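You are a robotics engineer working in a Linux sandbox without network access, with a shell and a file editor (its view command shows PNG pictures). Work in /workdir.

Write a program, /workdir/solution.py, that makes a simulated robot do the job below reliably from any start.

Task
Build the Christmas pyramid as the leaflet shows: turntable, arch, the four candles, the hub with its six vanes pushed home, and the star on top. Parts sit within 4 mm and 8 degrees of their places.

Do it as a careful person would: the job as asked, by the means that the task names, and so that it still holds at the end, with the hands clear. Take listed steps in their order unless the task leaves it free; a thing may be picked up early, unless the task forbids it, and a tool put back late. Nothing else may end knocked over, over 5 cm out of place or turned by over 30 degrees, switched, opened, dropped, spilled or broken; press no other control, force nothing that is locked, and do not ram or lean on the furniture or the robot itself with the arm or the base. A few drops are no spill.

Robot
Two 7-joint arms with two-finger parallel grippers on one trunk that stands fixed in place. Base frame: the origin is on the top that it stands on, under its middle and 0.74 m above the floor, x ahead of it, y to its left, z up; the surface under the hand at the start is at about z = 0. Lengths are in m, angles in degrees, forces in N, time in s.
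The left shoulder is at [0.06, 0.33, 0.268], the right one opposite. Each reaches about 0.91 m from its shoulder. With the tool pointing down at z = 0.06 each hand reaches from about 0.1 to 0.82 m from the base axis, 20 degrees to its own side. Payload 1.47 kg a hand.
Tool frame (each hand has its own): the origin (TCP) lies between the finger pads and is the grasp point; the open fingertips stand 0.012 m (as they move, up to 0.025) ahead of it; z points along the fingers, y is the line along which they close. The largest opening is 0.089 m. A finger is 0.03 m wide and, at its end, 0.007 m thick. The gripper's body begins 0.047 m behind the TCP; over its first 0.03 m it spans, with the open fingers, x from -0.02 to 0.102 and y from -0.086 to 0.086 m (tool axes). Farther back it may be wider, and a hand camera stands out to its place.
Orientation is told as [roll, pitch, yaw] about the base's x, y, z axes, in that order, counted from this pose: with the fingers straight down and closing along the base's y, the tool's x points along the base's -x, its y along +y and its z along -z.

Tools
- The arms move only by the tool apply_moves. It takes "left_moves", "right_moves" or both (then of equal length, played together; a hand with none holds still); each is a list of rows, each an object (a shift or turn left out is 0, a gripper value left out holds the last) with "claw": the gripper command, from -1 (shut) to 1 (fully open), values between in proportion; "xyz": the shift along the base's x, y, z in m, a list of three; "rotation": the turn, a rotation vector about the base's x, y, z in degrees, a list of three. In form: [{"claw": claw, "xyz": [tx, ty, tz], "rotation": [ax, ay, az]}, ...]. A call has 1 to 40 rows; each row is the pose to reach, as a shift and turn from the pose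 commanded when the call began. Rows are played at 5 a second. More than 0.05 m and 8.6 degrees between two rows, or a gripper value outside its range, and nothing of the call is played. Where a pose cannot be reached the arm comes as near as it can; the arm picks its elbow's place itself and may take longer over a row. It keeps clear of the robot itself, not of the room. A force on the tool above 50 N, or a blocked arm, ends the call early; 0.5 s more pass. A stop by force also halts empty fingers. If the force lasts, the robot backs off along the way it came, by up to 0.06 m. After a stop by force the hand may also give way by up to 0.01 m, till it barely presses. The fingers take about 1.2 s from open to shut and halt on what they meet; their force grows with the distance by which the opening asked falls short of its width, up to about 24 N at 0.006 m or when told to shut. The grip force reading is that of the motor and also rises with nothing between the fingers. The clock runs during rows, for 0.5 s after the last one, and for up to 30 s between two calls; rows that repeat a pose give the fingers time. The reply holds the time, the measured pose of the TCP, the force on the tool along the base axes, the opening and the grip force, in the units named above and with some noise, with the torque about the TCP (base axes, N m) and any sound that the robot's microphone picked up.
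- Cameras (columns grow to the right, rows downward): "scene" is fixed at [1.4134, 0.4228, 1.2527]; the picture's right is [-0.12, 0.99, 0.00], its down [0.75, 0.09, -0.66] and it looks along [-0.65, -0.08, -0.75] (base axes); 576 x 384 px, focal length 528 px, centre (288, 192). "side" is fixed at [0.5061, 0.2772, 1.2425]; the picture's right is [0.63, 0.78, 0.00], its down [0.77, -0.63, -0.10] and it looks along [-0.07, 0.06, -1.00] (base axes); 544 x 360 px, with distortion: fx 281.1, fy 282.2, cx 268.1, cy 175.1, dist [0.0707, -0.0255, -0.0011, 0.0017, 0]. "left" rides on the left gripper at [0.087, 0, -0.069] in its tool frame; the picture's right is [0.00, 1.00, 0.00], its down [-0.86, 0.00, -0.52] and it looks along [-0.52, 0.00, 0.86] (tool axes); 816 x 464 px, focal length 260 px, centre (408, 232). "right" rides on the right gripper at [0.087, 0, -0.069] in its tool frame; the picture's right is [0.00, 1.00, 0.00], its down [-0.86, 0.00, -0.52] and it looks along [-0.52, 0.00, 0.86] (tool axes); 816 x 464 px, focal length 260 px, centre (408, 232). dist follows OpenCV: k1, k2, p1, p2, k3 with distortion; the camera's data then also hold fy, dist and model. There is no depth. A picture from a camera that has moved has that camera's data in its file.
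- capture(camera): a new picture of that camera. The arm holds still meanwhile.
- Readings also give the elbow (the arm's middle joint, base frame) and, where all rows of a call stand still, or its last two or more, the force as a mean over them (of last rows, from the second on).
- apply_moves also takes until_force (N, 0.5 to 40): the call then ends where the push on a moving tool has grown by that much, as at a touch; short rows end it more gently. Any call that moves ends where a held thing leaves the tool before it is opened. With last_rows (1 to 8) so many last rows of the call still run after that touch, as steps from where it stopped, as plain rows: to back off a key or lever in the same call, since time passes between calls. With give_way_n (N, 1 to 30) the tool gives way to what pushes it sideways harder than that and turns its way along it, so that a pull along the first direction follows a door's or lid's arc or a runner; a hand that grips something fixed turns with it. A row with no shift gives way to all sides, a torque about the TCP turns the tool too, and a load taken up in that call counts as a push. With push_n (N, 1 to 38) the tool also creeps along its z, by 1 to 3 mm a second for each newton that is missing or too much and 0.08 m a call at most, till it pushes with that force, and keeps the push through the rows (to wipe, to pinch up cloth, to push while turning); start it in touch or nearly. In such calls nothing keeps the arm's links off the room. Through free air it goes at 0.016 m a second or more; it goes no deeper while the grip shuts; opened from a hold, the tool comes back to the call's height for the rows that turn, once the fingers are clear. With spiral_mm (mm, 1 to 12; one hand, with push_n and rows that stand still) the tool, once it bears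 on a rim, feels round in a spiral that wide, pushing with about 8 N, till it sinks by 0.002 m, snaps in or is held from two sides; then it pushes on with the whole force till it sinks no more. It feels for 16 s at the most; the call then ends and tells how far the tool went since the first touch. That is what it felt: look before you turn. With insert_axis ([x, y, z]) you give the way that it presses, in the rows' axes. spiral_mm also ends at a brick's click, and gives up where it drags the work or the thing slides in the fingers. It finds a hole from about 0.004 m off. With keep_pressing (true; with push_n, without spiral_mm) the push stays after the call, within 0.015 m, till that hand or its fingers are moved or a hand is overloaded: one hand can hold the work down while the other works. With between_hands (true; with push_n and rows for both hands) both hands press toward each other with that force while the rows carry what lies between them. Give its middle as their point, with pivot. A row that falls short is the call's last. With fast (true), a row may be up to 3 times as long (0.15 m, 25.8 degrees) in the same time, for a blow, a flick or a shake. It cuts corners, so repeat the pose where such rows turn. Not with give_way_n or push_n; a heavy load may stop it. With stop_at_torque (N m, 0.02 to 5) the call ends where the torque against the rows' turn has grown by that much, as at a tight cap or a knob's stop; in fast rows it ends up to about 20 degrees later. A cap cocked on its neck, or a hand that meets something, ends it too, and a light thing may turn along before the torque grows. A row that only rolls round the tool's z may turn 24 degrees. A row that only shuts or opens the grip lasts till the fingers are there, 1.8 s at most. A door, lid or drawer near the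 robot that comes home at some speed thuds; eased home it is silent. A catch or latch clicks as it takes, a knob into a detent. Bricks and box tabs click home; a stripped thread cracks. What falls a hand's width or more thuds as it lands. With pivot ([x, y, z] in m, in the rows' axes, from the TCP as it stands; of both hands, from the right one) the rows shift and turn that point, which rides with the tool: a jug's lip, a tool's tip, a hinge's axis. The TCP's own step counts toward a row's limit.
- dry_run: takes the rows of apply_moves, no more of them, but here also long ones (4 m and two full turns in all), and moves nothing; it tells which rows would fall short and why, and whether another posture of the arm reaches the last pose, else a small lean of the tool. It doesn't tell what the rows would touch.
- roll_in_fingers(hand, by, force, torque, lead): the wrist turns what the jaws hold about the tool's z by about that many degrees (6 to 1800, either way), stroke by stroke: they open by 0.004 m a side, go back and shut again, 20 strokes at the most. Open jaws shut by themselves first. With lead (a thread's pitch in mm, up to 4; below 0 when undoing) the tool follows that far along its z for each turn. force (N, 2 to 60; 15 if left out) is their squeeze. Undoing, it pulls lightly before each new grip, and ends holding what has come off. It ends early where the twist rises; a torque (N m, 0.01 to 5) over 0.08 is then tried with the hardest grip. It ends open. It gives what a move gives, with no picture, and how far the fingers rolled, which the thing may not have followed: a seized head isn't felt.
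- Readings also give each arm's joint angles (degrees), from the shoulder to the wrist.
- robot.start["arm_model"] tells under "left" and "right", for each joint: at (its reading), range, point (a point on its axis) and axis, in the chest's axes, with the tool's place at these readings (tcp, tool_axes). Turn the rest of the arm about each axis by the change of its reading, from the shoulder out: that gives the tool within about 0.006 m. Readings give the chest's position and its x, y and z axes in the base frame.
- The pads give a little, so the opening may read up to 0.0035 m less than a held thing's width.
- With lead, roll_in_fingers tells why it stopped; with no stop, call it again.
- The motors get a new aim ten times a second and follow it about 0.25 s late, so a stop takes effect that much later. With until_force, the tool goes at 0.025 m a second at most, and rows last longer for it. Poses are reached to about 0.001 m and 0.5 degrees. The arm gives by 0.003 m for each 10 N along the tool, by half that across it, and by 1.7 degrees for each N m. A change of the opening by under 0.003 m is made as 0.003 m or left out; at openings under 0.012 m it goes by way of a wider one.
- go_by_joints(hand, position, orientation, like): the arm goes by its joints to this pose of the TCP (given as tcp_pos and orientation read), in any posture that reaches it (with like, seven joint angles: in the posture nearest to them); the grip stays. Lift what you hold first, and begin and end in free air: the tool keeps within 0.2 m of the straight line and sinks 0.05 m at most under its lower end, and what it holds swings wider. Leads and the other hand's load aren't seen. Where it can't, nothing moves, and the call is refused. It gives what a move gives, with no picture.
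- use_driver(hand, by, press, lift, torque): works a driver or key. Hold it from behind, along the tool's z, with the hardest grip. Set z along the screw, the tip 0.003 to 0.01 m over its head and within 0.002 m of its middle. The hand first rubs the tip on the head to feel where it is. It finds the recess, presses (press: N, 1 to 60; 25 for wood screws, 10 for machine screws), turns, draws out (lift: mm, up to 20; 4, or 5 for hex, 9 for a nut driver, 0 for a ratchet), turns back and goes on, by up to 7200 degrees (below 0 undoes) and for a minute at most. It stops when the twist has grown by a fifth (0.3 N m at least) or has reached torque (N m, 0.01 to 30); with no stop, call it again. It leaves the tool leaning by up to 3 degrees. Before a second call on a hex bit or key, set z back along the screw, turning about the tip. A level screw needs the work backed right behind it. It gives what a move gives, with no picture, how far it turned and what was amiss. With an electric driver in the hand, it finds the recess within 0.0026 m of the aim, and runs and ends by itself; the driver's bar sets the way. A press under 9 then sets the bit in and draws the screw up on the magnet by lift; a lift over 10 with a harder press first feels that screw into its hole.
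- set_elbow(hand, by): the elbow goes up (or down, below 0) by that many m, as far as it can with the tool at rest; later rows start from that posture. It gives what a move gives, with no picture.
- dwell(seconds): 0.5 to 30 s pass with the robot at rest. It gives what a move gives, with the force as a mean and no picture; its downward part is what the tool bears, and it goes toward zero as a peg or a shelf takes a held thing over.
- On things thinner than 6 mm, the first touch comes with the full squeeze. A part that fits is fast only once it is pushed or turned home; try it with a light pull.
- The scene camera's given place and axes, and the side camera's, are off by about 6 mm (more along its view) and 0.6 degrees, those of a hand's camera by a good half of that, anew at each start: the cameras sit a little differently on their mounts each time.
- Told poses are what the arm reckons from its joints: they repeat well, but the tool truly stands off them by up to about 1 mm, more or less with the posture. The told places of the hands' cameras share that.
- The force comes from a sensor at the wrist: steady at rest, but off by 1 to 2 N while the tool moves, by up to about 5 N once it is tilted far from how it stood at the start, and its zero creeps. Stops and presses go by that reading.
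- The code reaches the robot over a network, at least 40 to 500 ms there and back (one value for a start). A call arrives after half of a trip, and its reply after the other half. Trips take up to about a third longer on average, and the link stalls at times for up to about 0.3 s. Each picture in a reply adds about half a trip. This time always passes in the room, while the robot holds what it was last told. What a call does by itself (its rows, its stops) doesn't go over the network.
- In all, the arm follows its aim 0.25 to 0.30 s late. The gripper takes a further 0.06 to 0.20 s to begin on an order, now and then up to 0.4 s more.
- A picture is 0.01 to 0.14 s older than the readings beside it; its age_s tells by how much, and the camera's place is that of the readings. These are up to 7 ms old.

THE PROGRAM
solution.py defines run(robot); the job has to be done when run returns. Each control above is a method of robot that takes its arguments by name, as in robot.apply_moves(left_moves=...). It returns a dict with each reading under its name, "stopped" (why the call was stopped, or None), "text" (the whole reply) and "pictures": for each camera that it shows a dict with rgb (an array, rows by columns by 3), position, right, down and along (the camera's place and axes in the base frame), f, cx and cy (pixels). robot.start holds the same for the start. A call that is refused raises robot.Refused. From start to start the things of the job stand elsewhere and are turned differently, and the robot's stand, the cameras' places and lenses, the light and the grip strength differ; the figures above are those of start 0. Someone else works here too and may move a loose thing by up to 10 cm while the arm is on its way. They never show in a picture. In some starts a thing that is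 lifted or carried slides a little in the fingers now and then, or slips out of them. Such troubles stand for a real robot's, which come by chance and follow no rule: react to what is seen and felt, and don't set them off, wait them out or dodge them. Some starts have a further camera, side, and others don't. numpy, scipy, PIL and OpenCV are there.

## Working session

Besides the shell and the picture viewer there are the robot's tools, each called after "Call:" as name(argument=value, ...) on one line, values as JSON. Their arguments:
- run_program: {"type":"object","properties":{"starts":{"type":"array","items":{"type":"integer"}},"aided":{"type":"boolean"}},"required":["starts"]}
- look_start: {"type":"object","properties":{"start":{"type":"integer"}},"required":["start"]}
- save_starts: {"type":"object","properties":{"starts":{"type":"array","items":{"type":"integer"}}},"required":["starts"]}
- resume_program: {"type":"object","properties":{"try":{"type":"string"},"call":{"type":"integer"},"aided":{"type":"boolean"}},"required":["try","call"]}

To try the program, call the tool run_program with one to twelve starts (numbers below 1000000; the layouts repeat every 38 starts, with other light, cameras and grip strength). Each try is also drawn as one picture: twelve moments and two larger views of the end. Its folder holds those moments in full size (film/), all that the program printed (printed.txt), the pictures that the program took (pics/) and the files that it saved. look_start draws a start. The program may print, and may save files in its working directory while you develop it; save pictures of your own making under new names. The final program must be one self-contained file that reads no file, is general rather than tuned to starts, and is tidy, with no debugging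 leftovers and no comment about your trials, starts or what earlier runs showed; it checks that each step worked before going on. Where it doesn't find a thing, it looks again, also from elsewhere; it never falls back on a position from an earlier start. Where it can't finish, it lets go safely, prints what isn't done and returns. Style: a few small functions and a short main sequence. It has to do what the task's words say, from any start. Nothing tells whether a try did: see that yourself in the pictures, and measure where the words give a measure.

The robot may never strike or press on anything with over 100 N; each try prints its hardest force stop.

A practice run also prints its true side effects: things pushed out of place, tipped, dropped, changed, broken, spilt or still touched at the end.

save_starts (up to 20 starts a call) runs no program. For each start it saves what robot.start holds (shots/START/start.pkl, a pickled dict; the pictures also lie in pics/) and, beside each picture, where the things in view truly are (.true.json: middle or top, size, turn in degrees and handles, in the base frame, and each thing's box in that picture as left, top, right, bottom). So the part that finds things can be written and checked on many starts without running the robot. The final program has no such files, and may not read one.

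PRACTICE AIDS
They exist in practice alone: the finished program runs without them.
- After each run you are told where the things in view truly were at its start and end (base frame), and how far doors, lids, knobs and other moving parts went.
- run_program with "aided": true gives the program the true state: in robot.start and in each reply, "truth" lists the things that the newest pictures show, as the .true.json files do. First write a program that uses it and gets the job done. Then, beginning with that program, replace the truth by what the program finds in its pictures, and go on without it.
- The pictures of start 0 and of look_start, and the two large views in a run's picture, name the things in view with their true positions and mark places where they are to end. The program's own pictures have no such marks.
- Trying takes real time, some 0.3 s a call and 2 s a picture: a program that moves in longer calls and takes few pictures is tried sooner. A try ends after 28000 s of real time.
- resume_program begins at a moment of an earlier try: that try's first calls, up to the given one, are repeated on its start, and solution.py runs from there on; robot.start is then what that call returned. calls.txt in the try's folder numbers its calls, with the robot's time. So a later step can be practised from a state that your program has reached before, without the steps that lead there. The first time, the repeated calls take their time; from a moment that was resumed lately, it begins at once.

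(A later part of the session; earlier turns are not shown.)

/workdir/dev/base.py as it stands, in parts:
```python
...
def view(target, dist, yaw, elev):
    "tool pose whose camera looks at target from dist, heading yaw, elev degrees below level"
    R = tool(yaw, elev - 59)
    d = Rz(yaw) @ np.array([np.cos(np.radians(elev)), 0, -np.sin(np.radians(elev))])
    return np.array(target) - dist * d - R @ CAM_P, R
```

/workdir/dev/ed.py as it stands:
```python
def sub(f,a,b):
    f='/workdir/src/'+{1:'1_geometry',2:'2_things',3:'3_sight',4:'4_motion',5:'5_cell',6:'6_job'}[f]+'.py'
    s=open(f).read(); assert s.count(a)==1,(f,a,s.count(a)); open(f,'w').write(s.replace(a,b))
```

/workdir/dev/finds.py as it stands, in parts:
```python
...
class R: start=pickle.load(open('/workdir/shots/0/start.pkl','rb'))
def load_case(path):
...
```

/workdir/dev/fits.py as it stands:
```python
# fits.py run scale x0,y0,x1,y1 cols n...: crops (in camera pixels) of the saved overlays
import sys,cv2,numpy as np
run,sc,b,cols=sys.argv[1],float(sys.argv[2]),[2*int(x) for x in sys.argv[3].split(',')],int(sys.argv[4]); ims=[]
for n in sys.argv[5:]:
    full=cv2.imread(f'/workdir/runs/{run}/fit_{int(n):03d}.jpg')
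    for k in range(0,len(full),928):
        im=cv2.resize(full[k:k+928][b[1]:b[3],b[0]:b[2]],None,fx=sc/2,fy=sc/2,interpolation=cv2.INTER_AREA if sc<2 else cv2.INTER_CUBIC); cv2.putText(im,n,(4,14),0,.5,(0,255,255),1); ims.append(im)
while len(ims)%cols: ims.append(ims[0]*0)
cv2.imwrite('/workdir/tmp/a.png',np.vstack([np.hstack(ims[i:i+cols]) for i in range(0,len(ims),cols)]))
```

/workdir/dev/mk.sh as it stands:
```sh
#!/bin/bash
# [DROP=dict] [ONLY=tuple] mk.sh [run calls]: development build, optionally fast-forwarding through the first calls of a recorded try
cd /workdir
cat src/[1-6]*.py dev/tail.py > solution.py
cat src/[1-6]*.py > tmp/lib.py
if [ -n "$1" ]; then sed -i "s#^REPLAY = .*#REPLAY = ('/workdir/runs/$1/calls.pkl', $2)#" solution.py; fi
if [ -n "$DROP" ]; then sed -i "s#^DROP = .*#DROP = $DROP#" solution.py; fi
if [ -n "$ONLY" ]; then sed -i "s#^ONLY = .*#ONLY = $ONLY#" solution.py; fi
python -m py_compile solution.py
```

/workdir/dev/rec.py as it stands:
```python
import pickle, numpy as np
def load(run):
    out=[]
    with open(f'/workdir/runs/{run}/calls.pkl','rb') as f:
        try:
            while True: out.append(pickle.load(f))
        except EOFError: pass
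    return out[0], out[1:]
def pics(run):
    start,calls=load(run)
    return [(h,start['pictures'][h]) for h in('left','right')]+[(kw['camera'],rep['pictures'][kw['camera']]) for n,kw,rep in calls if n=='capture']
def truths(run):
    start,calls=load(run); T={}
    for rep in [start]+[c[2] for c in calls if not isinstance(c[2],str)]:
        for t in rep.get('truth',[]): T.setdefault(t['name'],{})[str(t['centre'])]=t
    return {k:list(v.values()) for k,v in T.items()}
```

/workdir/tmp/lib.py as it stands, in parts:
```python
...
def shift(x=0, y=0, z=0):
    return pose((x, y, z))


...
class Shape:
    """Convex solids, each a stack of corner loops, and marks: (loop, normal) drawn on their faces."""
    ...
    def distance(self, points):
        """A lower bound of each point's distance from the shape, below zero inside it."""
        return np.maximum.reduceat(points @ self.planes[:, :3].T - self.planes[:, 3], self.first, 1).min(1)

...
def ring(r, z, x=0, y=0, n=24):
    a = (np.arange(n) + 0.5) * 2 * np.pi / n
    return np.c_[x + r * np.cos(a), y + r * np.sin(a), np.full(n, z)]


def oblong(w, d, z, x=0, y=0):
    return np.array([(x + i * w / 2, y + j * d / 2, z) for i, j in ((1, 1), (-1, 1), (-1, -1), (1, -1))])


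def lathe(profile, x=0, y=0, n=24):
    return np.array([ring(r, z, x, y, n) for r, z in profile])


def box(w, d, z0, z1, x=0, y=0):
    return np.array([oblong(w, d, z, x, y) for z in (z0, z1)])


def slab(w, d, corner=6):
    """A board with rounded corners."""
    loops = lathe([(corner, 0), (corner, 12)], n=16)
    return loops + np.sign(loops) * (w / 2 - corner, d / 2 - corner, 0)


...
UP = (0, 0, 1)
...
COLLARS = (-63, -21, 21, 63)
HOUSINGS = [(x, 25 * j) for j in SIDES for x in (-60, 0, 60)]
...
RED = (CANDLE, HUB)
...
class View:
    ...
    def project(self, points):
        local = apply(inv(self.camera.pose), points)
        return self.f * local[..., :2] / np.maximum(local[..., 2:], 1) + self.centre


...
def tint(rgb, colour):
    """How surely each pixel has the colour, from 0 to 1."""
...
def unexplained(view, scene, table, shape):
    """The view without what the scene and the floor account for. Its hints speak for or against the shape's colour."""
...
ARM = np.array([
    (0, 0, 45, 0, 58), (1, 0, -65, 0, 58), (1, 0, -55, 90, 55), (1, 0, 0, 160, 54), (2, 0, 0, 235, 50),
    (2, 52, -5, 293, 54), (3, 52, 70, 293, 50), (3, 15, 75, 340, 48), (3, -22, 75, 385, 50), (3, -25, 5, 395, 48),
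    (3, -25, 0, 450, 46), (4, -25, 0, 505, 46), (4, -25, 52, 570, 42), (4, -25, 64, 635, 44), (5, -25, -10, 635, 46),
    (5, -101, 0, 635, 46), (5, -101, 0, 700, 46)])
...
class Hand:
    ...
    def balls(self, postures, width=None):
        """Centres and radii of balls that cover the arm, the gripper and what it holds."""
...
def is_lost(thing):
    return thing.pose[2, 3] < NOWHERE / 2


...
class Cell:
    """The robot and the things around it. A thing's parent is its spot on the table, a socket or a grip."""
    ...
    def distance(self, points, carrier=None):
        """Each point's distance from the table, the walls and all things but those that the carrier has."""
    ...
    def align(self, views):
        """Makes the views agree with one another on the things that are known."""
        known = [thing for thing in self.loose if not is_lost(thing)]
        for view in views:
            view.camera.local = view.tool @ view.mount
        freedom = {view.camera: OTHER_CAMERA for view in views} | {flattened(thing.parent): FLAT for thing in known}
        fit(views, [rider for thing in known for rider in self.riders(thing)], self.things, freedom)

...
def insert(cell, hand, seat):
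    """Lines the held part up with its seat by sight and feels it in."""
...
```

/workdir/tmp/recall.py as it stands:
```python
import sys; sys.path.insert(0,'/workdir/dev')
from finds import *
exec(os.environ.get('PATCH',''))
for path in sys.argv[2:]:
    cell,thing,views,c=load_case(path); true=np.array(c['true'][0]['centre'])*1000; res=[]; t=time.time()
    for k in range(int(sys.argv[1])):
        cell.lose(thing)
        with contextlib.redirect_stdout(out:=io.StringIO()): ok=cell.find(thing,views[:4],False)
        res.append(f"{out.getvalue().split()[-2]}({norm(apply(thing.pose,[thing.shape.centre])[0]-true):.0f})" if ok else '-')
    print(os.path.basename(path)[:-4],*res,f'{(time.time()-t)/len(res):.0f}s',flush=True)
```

View /workdir/tmp/a.png

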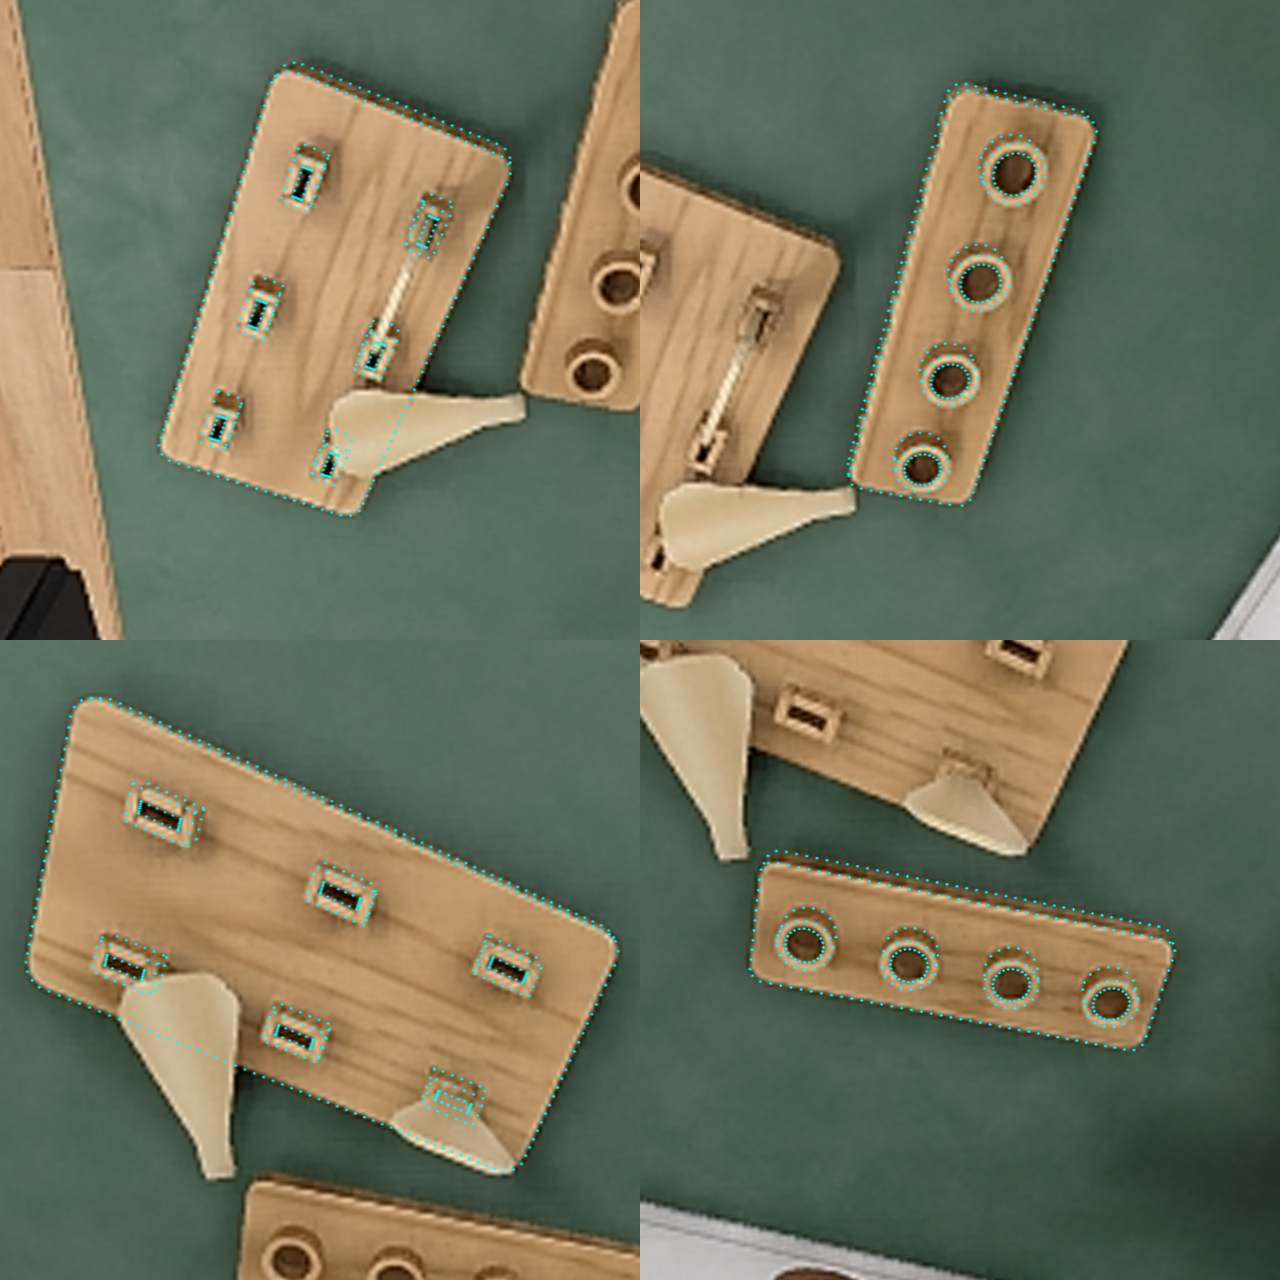

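```bash
cd /workdir && cp -r src tmp/src_v7 && python - <<'E'
import sys; sys.path.insert(0,'dev')
from ed import sub
sub(2,'''BLOCK = Shape([slab(170, 55), *(lathe([(11, 12), (11, 24)], x) for x in COLLARS)])
RACK = Shape([slab(190, 95, 8), *(box(20, 11, 12, 24, *h) for h in HOUSINGS)])
''','''BLOCK = Shape([slab(170, 55), *(lathe([(11, 12), (11, 24)], x) for x in COLLARS)],
              [(ring(7.5, 24, x), UP) for x in COLLARS])
RACK = Shape([slab(190, 95, 8), *(box(20, 11, 12, 24, *h) for h in HOUSINGS)],
             [(oblong(12.6, 3.6, 24, *h), UP) for h in HOUSINGS])
''')
sub(5,'''            if room(part.pose).min() < 5 and np.median(room(part.pose)) > -1:
''','''            if room(part.pose).min() < 5 and np.percentile(room(shift(z=3) @ part.pose), 30) > -1:
''')
E
dev/mk.sh; sleep 200; cat tmp/c1.txt tmp/c2.txt; ls cases | grep 037 | tr '\n' ' '; pgrep -f cases.py
```

```text
037_start1002_09_vane.pkl 037_start1002_10_vane.pkl 037_start1002_11_vane.pkl 037_start1002_12_vane.pkl 037_start1002_13_vane.pkl 037_start1002_14_vane.pkl 037_start1002_15_vanerack.pkl 037_start1002_16_vane.pkl 037_start1002_17_vane.pkl 037_start1002_18_vane.pkl 037_start1011_09_vane.pkl 037_start1011_10_vane.pkl 037_start1011_11_vane.pkl 037_start1011_12_vane.pkl 037_start1011_13_vane.pkl 037_start1011_14_vane.pkl 037_start1013_09_turntable.pkl 037_start1013_10_arch.pkl 037_start1013_11_arch.pkl 037_start1013_12_candle.pkl 037_start1016_09_turntable.pkl 037_start1016_10_vane.pkl 037_start1016_11_vane.pkl 037_start1016_12_vane.pkl 037_start1016_13_vane.pkl 037_start1016_14_vane.pkl 12234
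12235
```

```bash
cd /workdir && kill 12234; OMP_NUM_THREADS=1 python dev/finds.py -v cases/037_start1002_09_vane.pkl cases/037_start1011_10_vane.pkl cases/037_start1016_10_vane.pkl 2>&1 | cut -c1-200
```

```text
      maybe [599.7 403.3  30.7] 77 363 0.21
      maybe [580.9 388.3  26.5] 78 361 0.21
      maybe [578.  386.2  26.5] 78 363 0.2
      maybe [564.6 380.4  27.3] 81 369 0.26
      maybe [581.1 388.5  26.5] 78 361 0.21
      maybe [613.3 412.1  26.6] 79 358 0.18
      maybe [570.6 381.8  26.5] 79 365 0.2
      maybe [574.8 385.   26.5] 78 364 0.21
find vane [  728.3   430.1 -9999. ] 0.0 0 4
      maybe [609.2 407.6  26.7] 78 523 0.21
      maybe [569.4 380.5  26.7] 78 564 0.19
      maybe [569.9 380.6  26.5] 78 559 0.19
      maybe [566.8 378.8  26.6] 78 566 0.2
      maybe [582.3 389.5  26.5] 79 524 0.19
      maybe [581.5 388.9  26.5] 78 524 0.19
      maybe [568.4 379.9  26.5] 78 564 0.19
      maybe [610.  422.8  11.7] 84 258 0.2
find vane [  728.3   430.1 -9999. ] 0.0 0 8
037_start1002_09_vane [727. 395.  20.] 148 4:13s 8:22s NOT FOUND
find vane [  695.5   451.9 -9999. ] 0.0 0 4
037_start1011_10_vane [742. 495.   2.] 180 4:12s NOT FOUND
      maybe [502.4 519.6  27.1] 80 323 0.21
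      maybe [499.7 517.5  45.1] 119 330 0.21
      maybe [502.7 518.4  45. ] 118 293 0.2
      maybe [502.  520.3  45.1] 119 327 0.26
      maybe [469.9 496.5  45.1] 119 296 0.2
      maybe [504.9 522.4  26.7] 79 321 0.21
      maybe [504.8 522.4  26.7] 79 321 0.21
      maybe [498.5 510.5  30.4] 103 282 0.25
find vane [  549.4   627.3 -9999. ] 0.0 0 4
      maybe [469.5 449.9  15.4] 91 568 0.19
find vane [  549.4   627.3 -9999. ] 0.0 0 8
037_start1016_10_vane [538. 640.  37.] 58 4:11s 8:19s NOT FOUND
```

```bash
cd /workdir && cat > tmp/hints.py <<'E'
import sys; sys.path.insert(0,'/workdir/dev')
from finds import *
rows=[]
for path in sys.argv[1:]:
    cell,thing,views,c=load_case(path); views=views[:4]; cell.align(views); scene=[t for t in cell.things if not is_lost(t)]
    centre=np.array([c['true'][0]['centre']])*1000; a=[];b=[]
    for v in views:
        u=unexplained(v,scene,cell.table,thing.shape); q=tuple(np.clip(v.project(centre)[0],0,800).astype(float))
        a.append(cv2.resize(cv2.getRectSubPix(np.asarray(v.picture['rgb']),(200,130),q),None,fx=2,fy=2))
        h=np.dstack([(u.hints+1)*127,(u.hints+1)*127,norm(u.soft_grain,axis=2)*255]).astype(np.uint8)
        b.append(cv2.resize(cv2.getRectSubPix(h,(200,130),q),None,fx=2,fy=2))
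    rows+=[np.hstack(a),np.hstack(b)]
cv2.imwrite('/workdir/tmp/a.png',np.vstack(rows)[...,::-1])
E
OMP_NUM_THREADS=1 python tmp/hints.py cases/037_start1002_09_vane.pkl cases/037_start1011_10_vane.pkl cases/037_start1016_10_vane.pkl
```

```text
(no output)
```

View /workdir/tmp/a.png

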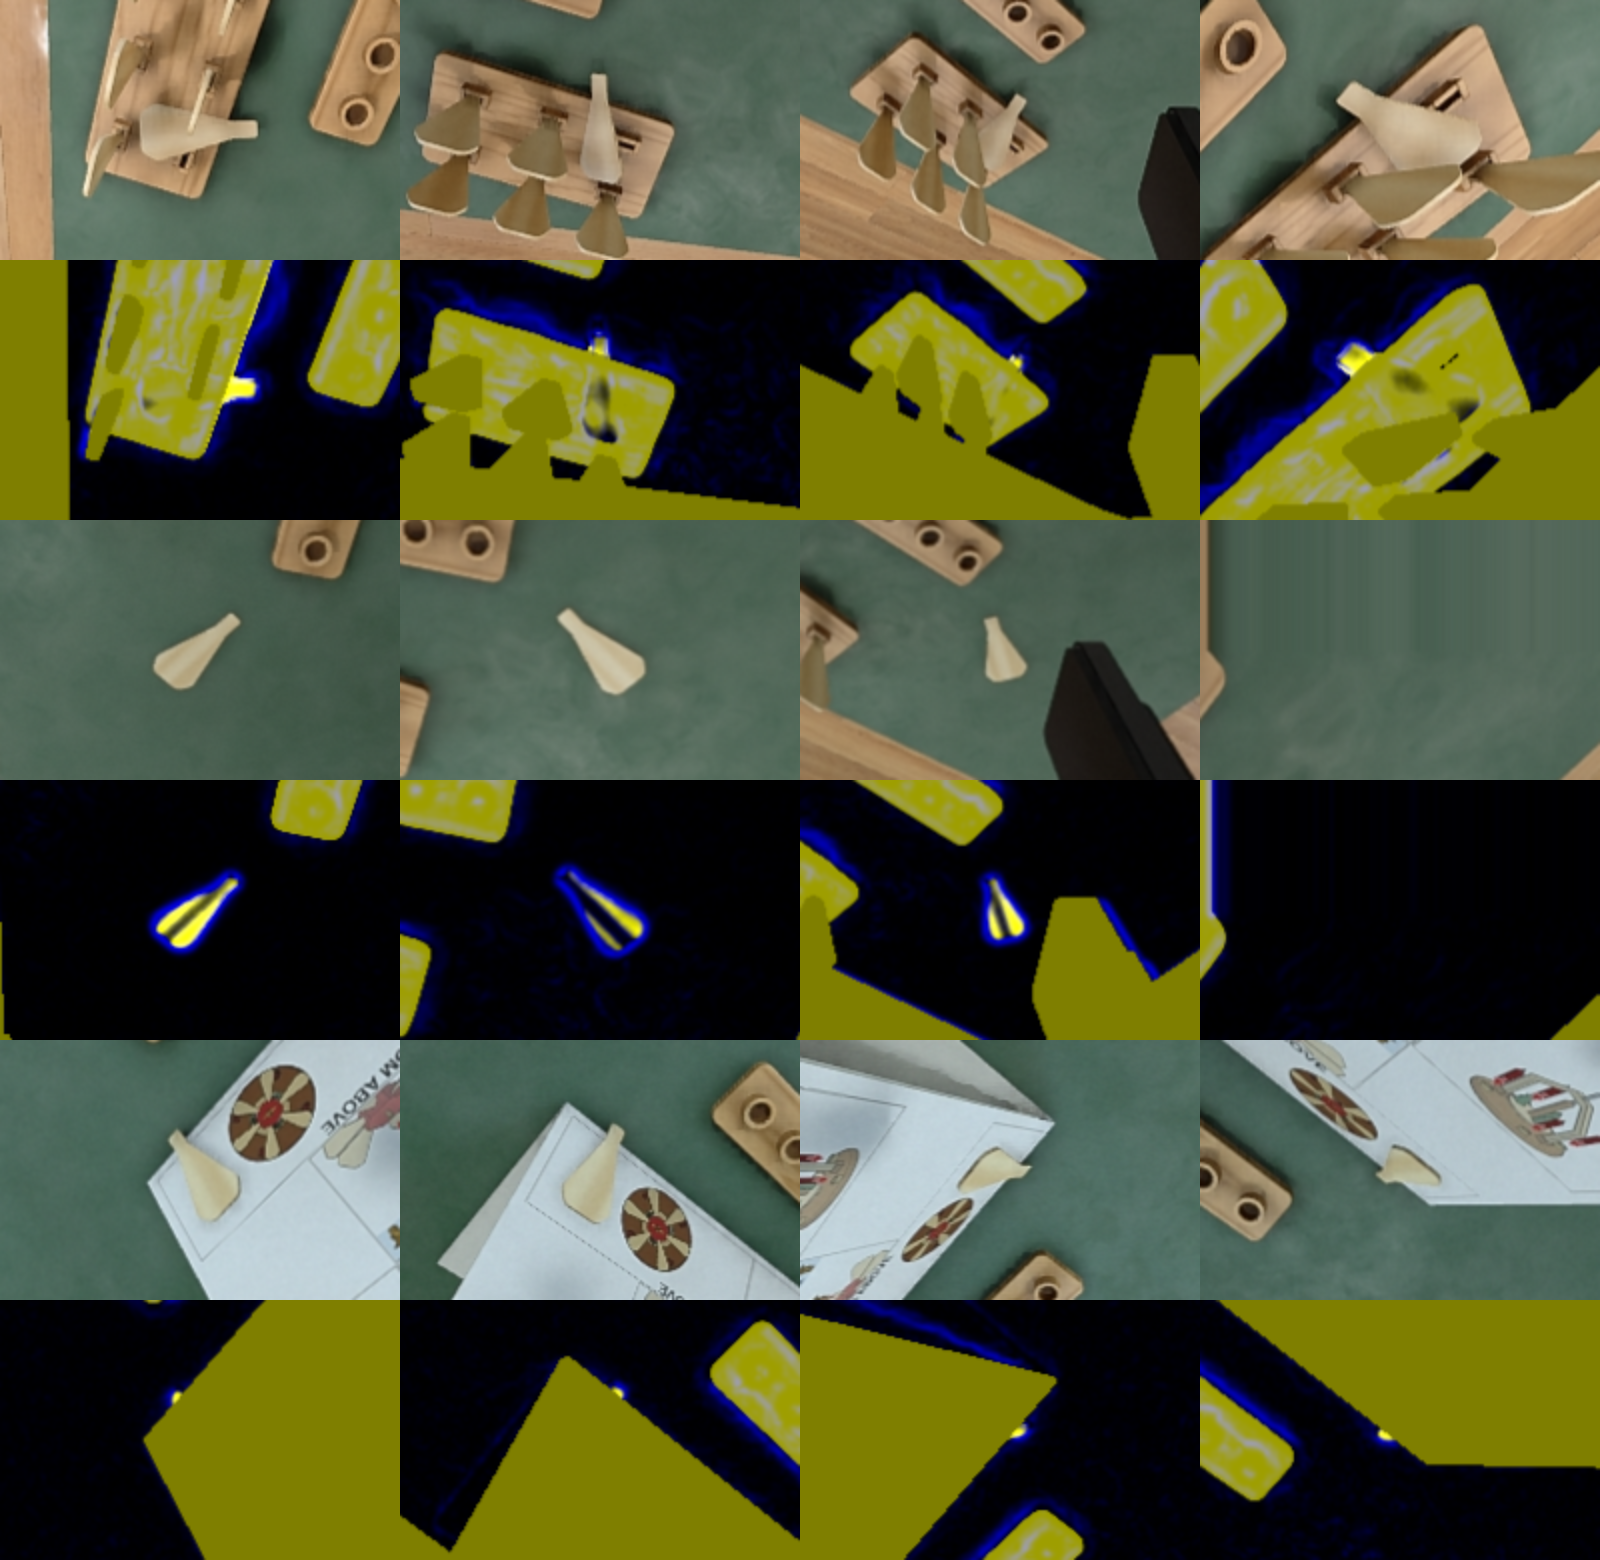

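```bash
cd /workdir && python - <<'E'
import sys; sys.path.insert(0,'dev')
from ed import sub
sub(3,'''    lead = {"red": red, "wood": np.min([r - b - 0.25, r - g + 0.06, -red], 0),
''','''    pale = np.min([r - b - 0.1, r - g + 0.06, -red], 0)
    lead = {"red": red, "pale": pale, "wood": np.minimum(pale, r - b - 0.25),
''')
sub(3,'''tint(view.rgb, "red" if shape in RED else "wood") - 1))''','''tint(view.rgb, "red" if shape in RED else "pale") - 1))''')
E
dev/mk.sh; pgrep -f cases.py; OMP_NUM_THREADS=1 python tmp/recall.py 3 cases/037_start1002_09_vane.pkl cases/037_start1011_10_vane.pkl cases/037_start1011_09_vane.pkl cases/037_start1002_16_vane.pkl 2>&1 | cut -c1-200
```

```text
12235
037_start1002_09_vane 15(1) - 12(1) 12s
037_start1011_10_vane 93(1) 93(2) 92(3) 11s
037_start1011_09_vane 37(1) 37(1) 39(1) 11s
037_start1002_16_vane 87(2) 86(2) 89(3) 11s
```

```bash
cd /workdir && grep -vE "^      maybe" runs/037_start1009/log.txt | sed -n '/DROP arch/,/DROP candle/p' | sed -n '18,60p' | cut -c1-330; grep -n REFUSED runs/037_start1012/log.txt | cut -c1-200 | awk '{$1=""; print}' | sort | uniq -c;  grep -vE "^      maybe" runs/037_start1012/log.txt | sed -n '/DROP turn/,/DROP arch/p' | grep -v REFUSED | sed -n '14,60p' | cut -c1-200
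```

```text
   [99 477s/2.3] apply_m right t=221.9 [259.8 170.1 319.7] [0.1, -0.1, 117.6] F [0.2, 0.4, 0.2] w 88.9  
   [100 479s/2.7] capture right
find arch [249.67 466.01   6.96] 58.8 454 4
   see arch 0.85 [249.7 466.    7. ] y58.8 t90.0 e[ 0.8 -0.4 -0. ]
===== arch
choose arch left 393 pitch 70 grip 1 pad [ 8.4  19.54] 66
   [101 504s/13.3] go_by_j right t=235.8 [ 369.5 -385.1  390.5] [0.0, 0.0, 50.0] F [-0.2, 0.4, 0.4] w 88.9 [-11 -30   0 118   0  92 120] 
   [102 507s/2.7] apply_m left t=237.5 [318.1 510.5 391. ] [0.0, -0.1, -156.9] F [0.1, 0.2, -0.1] w 27.7  
   [103 509s/1.9] go_by_j left t=239.2 [283.8 370.1  88.2] [-0.1, -20.3, 148.7] F [0.3, 0.1, -0.1] w 27.7 [  1 -20  -2 161 -13  57 -23] 
   [104 510s/1.6] capture left
   see arch 0.87 [249.1 467.4   7.3] y58.7 t90.0 e[0.2 0.8 0.3]
   [105 514s/3.3] apply_m left t=242.7 [283.7 371.9  52.5] [0.0, -20.1, 148.9] F [0.2, 0.1, 0.1] w 27.7  
   [106 516s/1.6] capture left
   see arch 0.85 [249.1 467.6   7.3] y58.7 t90.1 e[0.2 0.9 0.2]
   [107 521s/4.8] apply_m left t=247.6 [283.7 371.1  28.7] [0.0, -20.1, 148.9] F [0.3, 0.1, 0.4] w 27.7  stopped in row 19 (left hand): the force on the tool changed by as much as was asked; the commanded pose now lies on the row's line, as far along as the tool go
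   [108 523s/2.1] apply_m left t=249.3 [283.7 371.   28.8] [0.0, -20.1, 148.9] F [0.4, 0.0, 0.0] w 12.1  
   [109 530s/6.9] apply_m left t=253.2 [283.9 371.3 101.2] [0.0, -20.1, 148.8] F [0.4, -0.1, -0.4] w 12.1  
   [110 537s/5.8] go_by_j left t=256.8 [344.6 372.9 136.4] [0.0, 4.3, -159.9] F [0.4, 0.1, -0.6] w 12.1 [ 12 -35 -21 163 -18  47  25] the left forearm leant on something, up to 51 N | | | stopped (left hand): the arm was blocked (forearm on something outside); the commanded pose is now the mea
Trying again, as the left arm was stopped on its way.
   [111 541s/3.0] go_by_j left t=258.8 [393.5 425.4 162.8] [-27.2, -3.9, -170.1] F [0.5, 0.2, -0.5] w 12.1 [ 14 -13 -14 143 -33  63  28] | 
   [112 544s/3.2] go_by_j left t=260.7 [305.  358.5 167.2] [-0.2, -20.3, 148.8] F [0.4, 0.0, -0.6] w 12.1 [  3 -26  -1 150 -10  73 -24] | 
   [113 546s/1.8] go_by_j left t=261.8 [284.  370.9 101.7] [-0.3, -20.2, 148.9] F [0.4, 0.0, -0.3] w 12.1 [  1 -22  -2 160 -13  60 -23] | 
   [114 557s/11.3] apply_m left t=269.6 [284.2 371.5  29. ] [-0.3, -20.3, 148.9] F [0.1, 0.3, 0.6] w 12.1  | | stopped in row 35 (left hand): the force on the tool changed by as much as was asked; the commanded pose now lies on the row's line, as far along as the too
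   [115 559s/2.4] apply_m left t=270.9 [284.2 371.4  28.9] [-0.3, -20.3, 148.8] F [0.4, -0.1, -0.1] w 28.1  | 
   [116 562s/2.6] apply_m left t=273.6 [297.5 363.2  71. ] [-0.3, -20.3, 148.8] F [0.3, 0.2, -0.2] w 28.1  | 
===== arch
choose arch left 390 pitch 90 grip 2 pad [ 0.   19.54] 84
   [117 568s/3.6] go_by_j left t=277.3 [351.5 480.9  88. ] [-0.2, -0.4, 148.7] F [0.6, 0.0, -0.2] w 28.1 [-24 -13  -3 156  -2  36 -57] | 
   [118 570s/1.7] capture left
   see arch 0.92 [250.  467.8   7.3] y58.7 t90.1 e[0.1 0.3 0.2]
   [119 573s/3.0] apply_m left t=280.2 [350.7 480.2  50.8] [-0.4, -0.1, 148.7] F [0.0, 0.1, -0.2] w 28.1  | 
   [120 574s/1.7] capture left
   see arch 0.92 [250.2 467.5   7.1] y58.8 t90.1 e[0.3 0.  0. ]
   [121 579s/4.7] apply_m left t=285.4 [351.8 481.   25.2] [-0.3, -0.1, 148.7] F [0.1, -0.2, 0.3] w 28.1  | | stopped in row 20 (left hand): the force on the tool changed by as much as was asked; the commanded pose now lies on the row's line, as far along as the too
   [122 582s/2.6] apply_m left t=286.9 [351.9 481.   25.3] [-0.3, -0.1, 148.7] F [0.3, 0.2, -0.1] w 12.1  | 
   [123 588s/6.2] apply_m left t=290.8 [351.7 480.7  98.1] [-0.4, -0.1, 148.7] F [0.1, -0.2, -0.5] w 12.1  | 
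   [124 594s/4.5] go_by_j left t=293.7 [351.8 479.8 168.2] [-0.4, -0.1, 148.7] F [0.2, -0.1, -0.7] w 12.1 [-23 -24  -4 150  -2  53 -57] | 
   [125 599s/4.8] go_by_j left t=296.4 [374.  349.1 391.2] [0.1, 0.1, -136.8] F [0.1, 0.0, -0.6] w 12.1 [ -4 -30   0 118   0  92  40] | 
   [126 608s/9.0] go_by_j left t=300.6 [367.5 177.1 322.7] [-48.8, 89.8, -93.9] F [0.9, -0.1, 0.1] w 12.1 [ 70  52 -51  75 -18 147 126] | 
   [127 611s/2.9] go_by_j left t=301.8 [367.6 178.1 172.6] [164.8, 90.0, 119.7] F [0.5, 0.0, -0.1] w 12.1 [ 68  66 -48  78  -2 135 136] | 
   watch 9999 0
   [128 613s/2.3] capture left
   [129 616s/2.4] capture right
     36  REFUSED go_by_joints it found no way there; nothing moved
   [43 232s/2.0] capture right
   [44 236s/4.2] go_by_j right t=98.6 [ 369.3 -384.8  390.4] [0.2, 0.0, 50.0] F [0.3, -0.1, 0.2] w 88.9 [-10 -30   0 118   0  92 120] 
   [45 241s/4.7] go_by_j left t=100.8 [450.  399.8 319.4] [0.1, 0.2, -10.1] F [0.0, 0.1, 0.1] w 88.9 [-70 -27  49 118  20  82 142] 
   [46 243s/2.4] capture left
find turntable [114.38 171.81   1.25] 169.7 111 4
   see turntable 0.58 [114.4 171.8   1.3] y169.7 t25.0 e[ 0.2 -0.4  0.1]
===== turntable
choose turntable left 120 pitch 20 grip 0 pad [ 0. 10.] 46
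   [47 273s/17.1] apply_m left t=113.8 [450.  400.4 319.6] [0.1, 0.2, -10.1] F [0.3, 0.6, 0.1] w 44.7  
   [48 281s/7.4] go_by_j left t=118.2 [249.2 286.5 306.4] [14.3, -11.0, 153.3] F [0.0, 0.2, 0.0] w 44.7 [-18 -45  13 138  14 103 -34] 
   [49 283s/1.5] go_by_j left t=119.3 [194.5 260.  261.4] [20.7, -17.5, 156.2] F [0.2, 0.1, -0.4] w 44.7 [-24 -52  19 149  22 108 -34] 
   [50 284s/1.4] go_by_j left t=120.2 [170.  248.5 240. ] [23.5, -21.0, 158.3] F [0.5, 0.2, 0.2] w 44.7 [-28 -56  23 154  25 111 -34] 
   [51 287s/1.7] go_by_j left t=121.4 [201.5 266.4 300.1] [23.6, -20.9, 158.4] F [0.0, 0.0, -0.2] w 44.7 [-31 -47  20 140  21 116 -34] 
   [52 289s/1.6] go_by_j left t=122.4 [188.1 256.7 280.6] [24.6, -21.7, 158.5] F [0.1, 0.4, 0.0] w 44.7 [-30 -50  21 145  23 115 -34] 
   [53 291s/1.8] go_by_j left t=123.7 [261.8 299.3 320.4] [13.8, -10.9, 154.9] F [0.0, 0.4, 0.3] w 44.7 [-19 -42  12 135  13 104 -34] 
   [54 293s/1.7] go_by_j left t=124.7 [200.3 263.6 269.3] [20.3, -17.7, 156.6] F [0.1, 0.3, -0.1] w 44.7 [-22 -50  17 147  20 108 -32] 
   [55 295s/1.7] go_by_j left t=125.7 [171.8 250.2 244.3] [23.6, -20.9, 158.3] F [-0.1, 0.4, 0.1] w 44.7 [-25 -55  21 153  24 111 -32] 
   [56 297s/1.9] go_by_j left t=126.9 [249.2 287.3 306.2] [14.5, -11.0, 153.2] F [-0.2, 0.6, -0.2] w 44.7 [-18 -45  13 138  15 103 -35] 
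   [57 301s/1.9] go_by_j left t=128.1 [194.3 259.7 262.5] [20.6, -17.8, 156.1] F [0.1, 0.3, 0.1] w 44.7 [-23 -52  19 148  21 108 -33] 
   [58 303s/1.7] go_by_j left t=129.0 [169.9 248.4 240.6] [23.7, -21.1, 158.3] F [0.0, 0.3, 0.2] w 44.7 [-28 -56  23 154  25 112 -34] 
Trying again, as the left arm finds no way.
===== turntable
choose turntable left 95 pitch 30 grip 0 pad [ 0. 10.] 78
   [59 308s/3.7] go_by_j left t=131.7 [185.9 237.9 278.3] [25.8, -21.1, 129.8] F [0.1, 0.3, -0.1] w 44.7 [-16 -44  25 141  18 113 -46] 
   [60 310s/1.3] go_by_j left t=132.7 [176.7 236.3 263.5] [25.8, -21.1, 129.7] F [0.0, 0.3, 0.0] w 44.7 [-16 -46  26 145  20 112 -47] 
   [61 312s/1.9] go_by_j left t=133.9 [215.2 238.3 322.9] [25.8, -21.0, 129.8] F [0.1, 0.0, -0.1] w 44.7 [-18 -37  24 130  16 117 -45] 
   [62 315s/1.6] go_by_j left t=135.0 [180.4 231.7 272.6] [25.8, -21.1, 129.2] F [0.1, 0.2, 0.0] w 44.7 [-15 -44  25 142  19 112 -45] 
   [63 317s/1.9] go_by_j left t=136.2 [218.4 233.3 332. ] [25.8, -21.0, 129.3] F [0.0, 0.8, -0.1] w 44.7 [-17 -35  24 128  16 118 -44] 
   [64 319s/1.9] go_by_j left t=137.3 [181.3 229.6 277.3] [25.9, -21.1, 128.8] F [0.3, 0.4, -0.2] w 44.7 [-13 -44  24 142  19 113 -44] 
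   [65 321s/1.4] go_by_j left t=138.3 [164.7 231.2 248. ] [25.8, -21.0, 128.8] F [0.1, 0.4, 0.0] w 44.7 [-12 -47  25 148  20 110 -45] 
   [66 323s/1.7] go_by_j left t=139.5 [202.8 232.6 307.2] [25.8, -21.0, 128.9] F [-0.2, 0.3, -0.1] w 44.7 [-14 -39  23 134  17 115 -44] 
   [67 325s/1.5] go_by_j left t=140.6 [174.3 230.7 264.4] [25.8, -21.1, 128.8] F [0.2, 0.3, 0.1] w 44.7 [-13 -46  25 144  20 112 -45] 
   [68 327s/1.6] go_by_j left t=141.6 [160.7 231.9 242.1] [26.0, -21.2, 129.2] F [0.1, 0.4, -0.1] w 44.7 [-11 -48  24 150  21 109 -44] 
Trying again, as the left arm finds no way.
===== turntable
choose turntable left 149 pitch 30 grip 0 pad [ 0. 10.] 78
   [69 333s/3.7] go_by_j left t=144.3 [198.1 233.6 300.9] [26.0, -21.1, 129.3] F [0.1, 0.3, -0.2] w 44.7 [-13 -39  22 136  17 114 -43] 
   [70 335s/2.1] go_by_j left t=145.6 [149.3 238.3 217.7] [29.4, -33.3, 155.6] F [-0.2, 0.5, 0.4] w 44.7 [ -5 -42   9 156  21 106 -18] 
   [71 337s/1.7] capture left
   see turntable 0.74 [112.6 176.    0.7] y169.4 t24.4 e[-1.5  2.9 -0.1]
   [72 340s/2.5] apply_m left t=147.6 [148.8 238.4 213.2] [29.2, -33.1, 155.6] F [-0.1, 0.3, 0.0] w 44.7  stopped in row 3 (left hand): the force on the tool changed by as much as was asked; the comma
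   [73 342s/1.7] capture left
   see turntable 0.48 [109.5 176.9   0.7] y167.2 t24.9 e[ 9.8 -0.1 -0.4]
   [74 350s/7.6] apply_m left t=153.2 [147.2 240.5 158.2] [28.9, -33.4, 153.2] F [0.2, 0.3, -0.1] w 44.7  
   [75 352s/2.7] apply_m left t=154.6 [147.2 240.5 158.2] [28.9, -33.4, 153.2] F [0.2, 0.3, -0.1] w 0.0  
   [76 354s/2.2] apply_m left t=156.2 [147.2 240.6 158.1] [28.9, -33.4, 153.2] F [0.2, 0.3, -0.1] w 44.5  
   [77 358s/3.8] apply_m left t=158.8 [147.  240.5 197.5] [28.8, -33.4, 153.3] F [0.0, 0.0, 0.0] w 44.5  
```

```bash
cd /workdir && cat > tmp/g.py <<'E'
import sys; sys.path.insert(0,'/workdir/dev')
from finds import *
from rec import load
start,calls=load('037_start1009'); R.start=start
cell=Cell(R); h=cell.left
calls=[c for c in calls if not isinstance(c[2],str)]
print(calls[109][1], calls[109][2]['text'][-900:])
for q in (calls[108][2]['left_joint angles'],calls[109][2]['left_joint angles'],calls[109][1]['like']):
    c,r=h.balls(np.array(q,float)); print(q)
    d=cell.things[0].shape.distance(c[0])-r
    for i in range(3,17): print('  ',ARM[i],c[0,i],round(d[i]))
E
OMP_NUM_THREADS=1 python tmp/g.py
```

```text
{'hand': 'left', 'position': [np.float64(0.46043697519381444), np.float64(0.2661775986268232), np.float64(0.24268974921699082)], 'orientation': [np.float64(-0.0132296804087542), np.float64(69.96260935479725), np.float64(-45.028368606142244)], 'like': [np.float64(54.686009902600645), np.float64(49.61089144338906), np.float64(-47.90300832813214), np.float64(75.49600059395398), np.float64(-10.188328026958994), np.float64(124.44355481530326), np.float64(132.7498418173802)]} 729, 0.1364]
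left_orientation: [0.0, 4.3, -159.9]
left_force: [0.4, 0.1, -0.6]
left_wrist_torque: [-0.04, 0.04, 0.0]
left_width: 0.0121
left_gripper_force: 27.9
left_joint angles: [11.5, -34.9, -21.1, 163.3, -17.7, 46.9, 25.4]
left_elbow: [-0.061, 0.374, 0.5361]
right_tcp_pos: [0.3696, -0.3846, 0.3904]
right_orientation: [0.0, 0.0, 50.0]
right_force: [-0.2, 0.3, 0.1]
right_wrist_torque: [-0.05, -0.03, -0.01]
right_width: 0.0889
right_gripper_force: 0.0
right_joint angles: [-10.6, -30.0, 0.4, 118.0, 0.2, 92.0, 119.8]
right_elbow: [-0.0391, -0.3111, 0.548]
the left forearm leant on something, up to 51 N
chest position: [0.0001, 0.0001, 0.268]
chest axes: [[1.0, 0.0001, 0.0], [-0.0001, 1.0, 0.0], [0.0, 0.0, 1.0]]
hardest press of base, trunk or arm so far: 50 N
stops so far: 1
stopped (left hand): the arm was blocked (forearm on something outside); the commanded pose is now the measured one
[0.6, -22.2, -1.7, 160.1, -12.9, 60.0, -23.9]
   [  1   0   0 160  54] [ -0.4 330.7 416.1] 62
   [  2   0   0 235  50] [-28.7 331.  485.6] 136
   [  2  52  -5 293  54] [ -2.4 327.3 559. ] 205
   [  3  52  70 293  50] [ -2.7 402.3 558.8] 209
   [  3  15  75 340  48] [ 56.2 408.2 548.6] 201
   [  3 -22  75 385  50] [113.8 409.1 540. ] 190
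   [  3 -25   5 395  48] [123.9 339.2 535.4] 187
   [  3 -25   0 450  46] [160.9 334.4 494.7] 149
   [  4 -25   0 505  46] [197.8 334.5 453.9] 108
   [  4 -25  52 570  42] [249.1 385.6 412.8] 86
   [  4 -25  64 635  44] [294.4 397.5 366.3] 129
   [  5 -25 -10 635  46] [283.9 325.  355.9] 114
   [   5 -101    0  635   46] [357.2 327.3 333.4] 174
   [   5 -101    0  700   46] [338.  338.8 272.4] 155
[11.5, -34.9, -21.1, 163.3, -17.7, 46.9, 25.4]
   [  1   0   0 160  54] [-29.6 348.3 399.2] 45
   [  2   0   0 235  50] [-71.6 356.9 460.7] 111
   [  2  52  -5 293  54] [-60.9 369.  537.1] 183
   [  3  52  70 293  50] [-67.8 442.3 522.4] 172
   [  3  15  75 340  48] [ -8.9 453.  519.3] 171
   [  3 -22  75 385  50] [ 49.1 459.  518.5] 168
   [  3 -25   5 395  48] [ 65.9 391.  528.8] 181
   [  3 -25   0 450  46] [109.  383.3 495.1] 149
   [  4 -25   0 505  46] [151.5 380.4 460.3] 114
   [  4 -25  52 570  42] [206.5 428.8 420.8] 79
   [  4 -25  64 635  44] [257.9 437.4 380.1] 117
   [  5 -25 -10 635  46] [251.5 363.7 377.9] 82
   [   5 -101    0  635   46] [327.9 366.6 383.3] 158
   [   5 -101    0  700   46] [332.4 368.1 318.5] 149
[np.float64(54.686009902600645), np.float64(49.61089144338906), np.float64(-47.90300832813214), np.float64(75.49600059395398), np.float64(-10.188328026958994), np.float64(124.44355481530326), np.float64(132.7498418173802)]
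   [  1   0   0 160  54] [130.6 230.7 371.7] 18
   [  2   0   0 235  50] [163.6 184.  420.2] 70
   [  2  52  -5 293  54] [232.3 147.9 428.5] 126
   [  3  52  70 293  50] [253.1 206.1 471. ] 121
   [  3  15  75 340  48] [306.5 183.1 486.1] 175
   [  3 -22  75 385  50] [356.6 156.4 499.1] 230
   [  3 -25   5 395  48] [347.8  99.1 458.5] 253
   [  3 -25   0 450  46] [398.1  90.6 437.4] 289
   [  4 -25   0 505  46] [449.8  86.  419.2] 336
   [  4 -25  52 570  42] [526.6 114.8 433.4] 392
   [  4 -25  64 635  44] [591.3 117.3 420.1] 445
   [  5 -25 -10 635  46] [569.8  68.4 368.9] 449
   [   5 -101    0  635   46] [624.8 102.  327.3] 480
   [   5 -101    0  700   46] [581.6 145.2 305. ] 421
```

```bash
cd /workdir && ls runs/037_start1009/film | tr '\n' ' '; sed -n '108,113p' runs/037_start1009/calls.txt | cut -c1-400; grep -l "leant" runs/*/log.txt
```

```text
00_0s.png 01_22s.png 02_87s.png 03_128s.png 04_163s.png 05_236s.png 06_301s.png 07_433s.png 08_535s.png 09_665s.png 10_912s.png 11_986s.png 108 249.3 s apply_moves
109 253.2 s apply_moves
110 256.8 s go_by_joints
111 258.8 s go_by_joints
112 260.7 s go_by_joints
113 261.8 s go_by_joints
runs/019_start2/log.txt
runs/022_start114/log.txt
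runs/022_start116/log.txt
runs/022_start149/log.txt
runs/024_start116/log.txt
runs/024_start137/log.txt
runs/024_start202/log.txt
runs/024_start205/log.txt
runs/024_start211/log.txt
runs/024_start218/log.txt
runs/030_start238/log.txt
runs/036_start1008/log.txt
runs/037_start1009/log.txt
```

```bash
cd /workdir && python dev/fits.py 037_start1009 0.9 0,0,816,464 2 100
```

```text
(no output)
```

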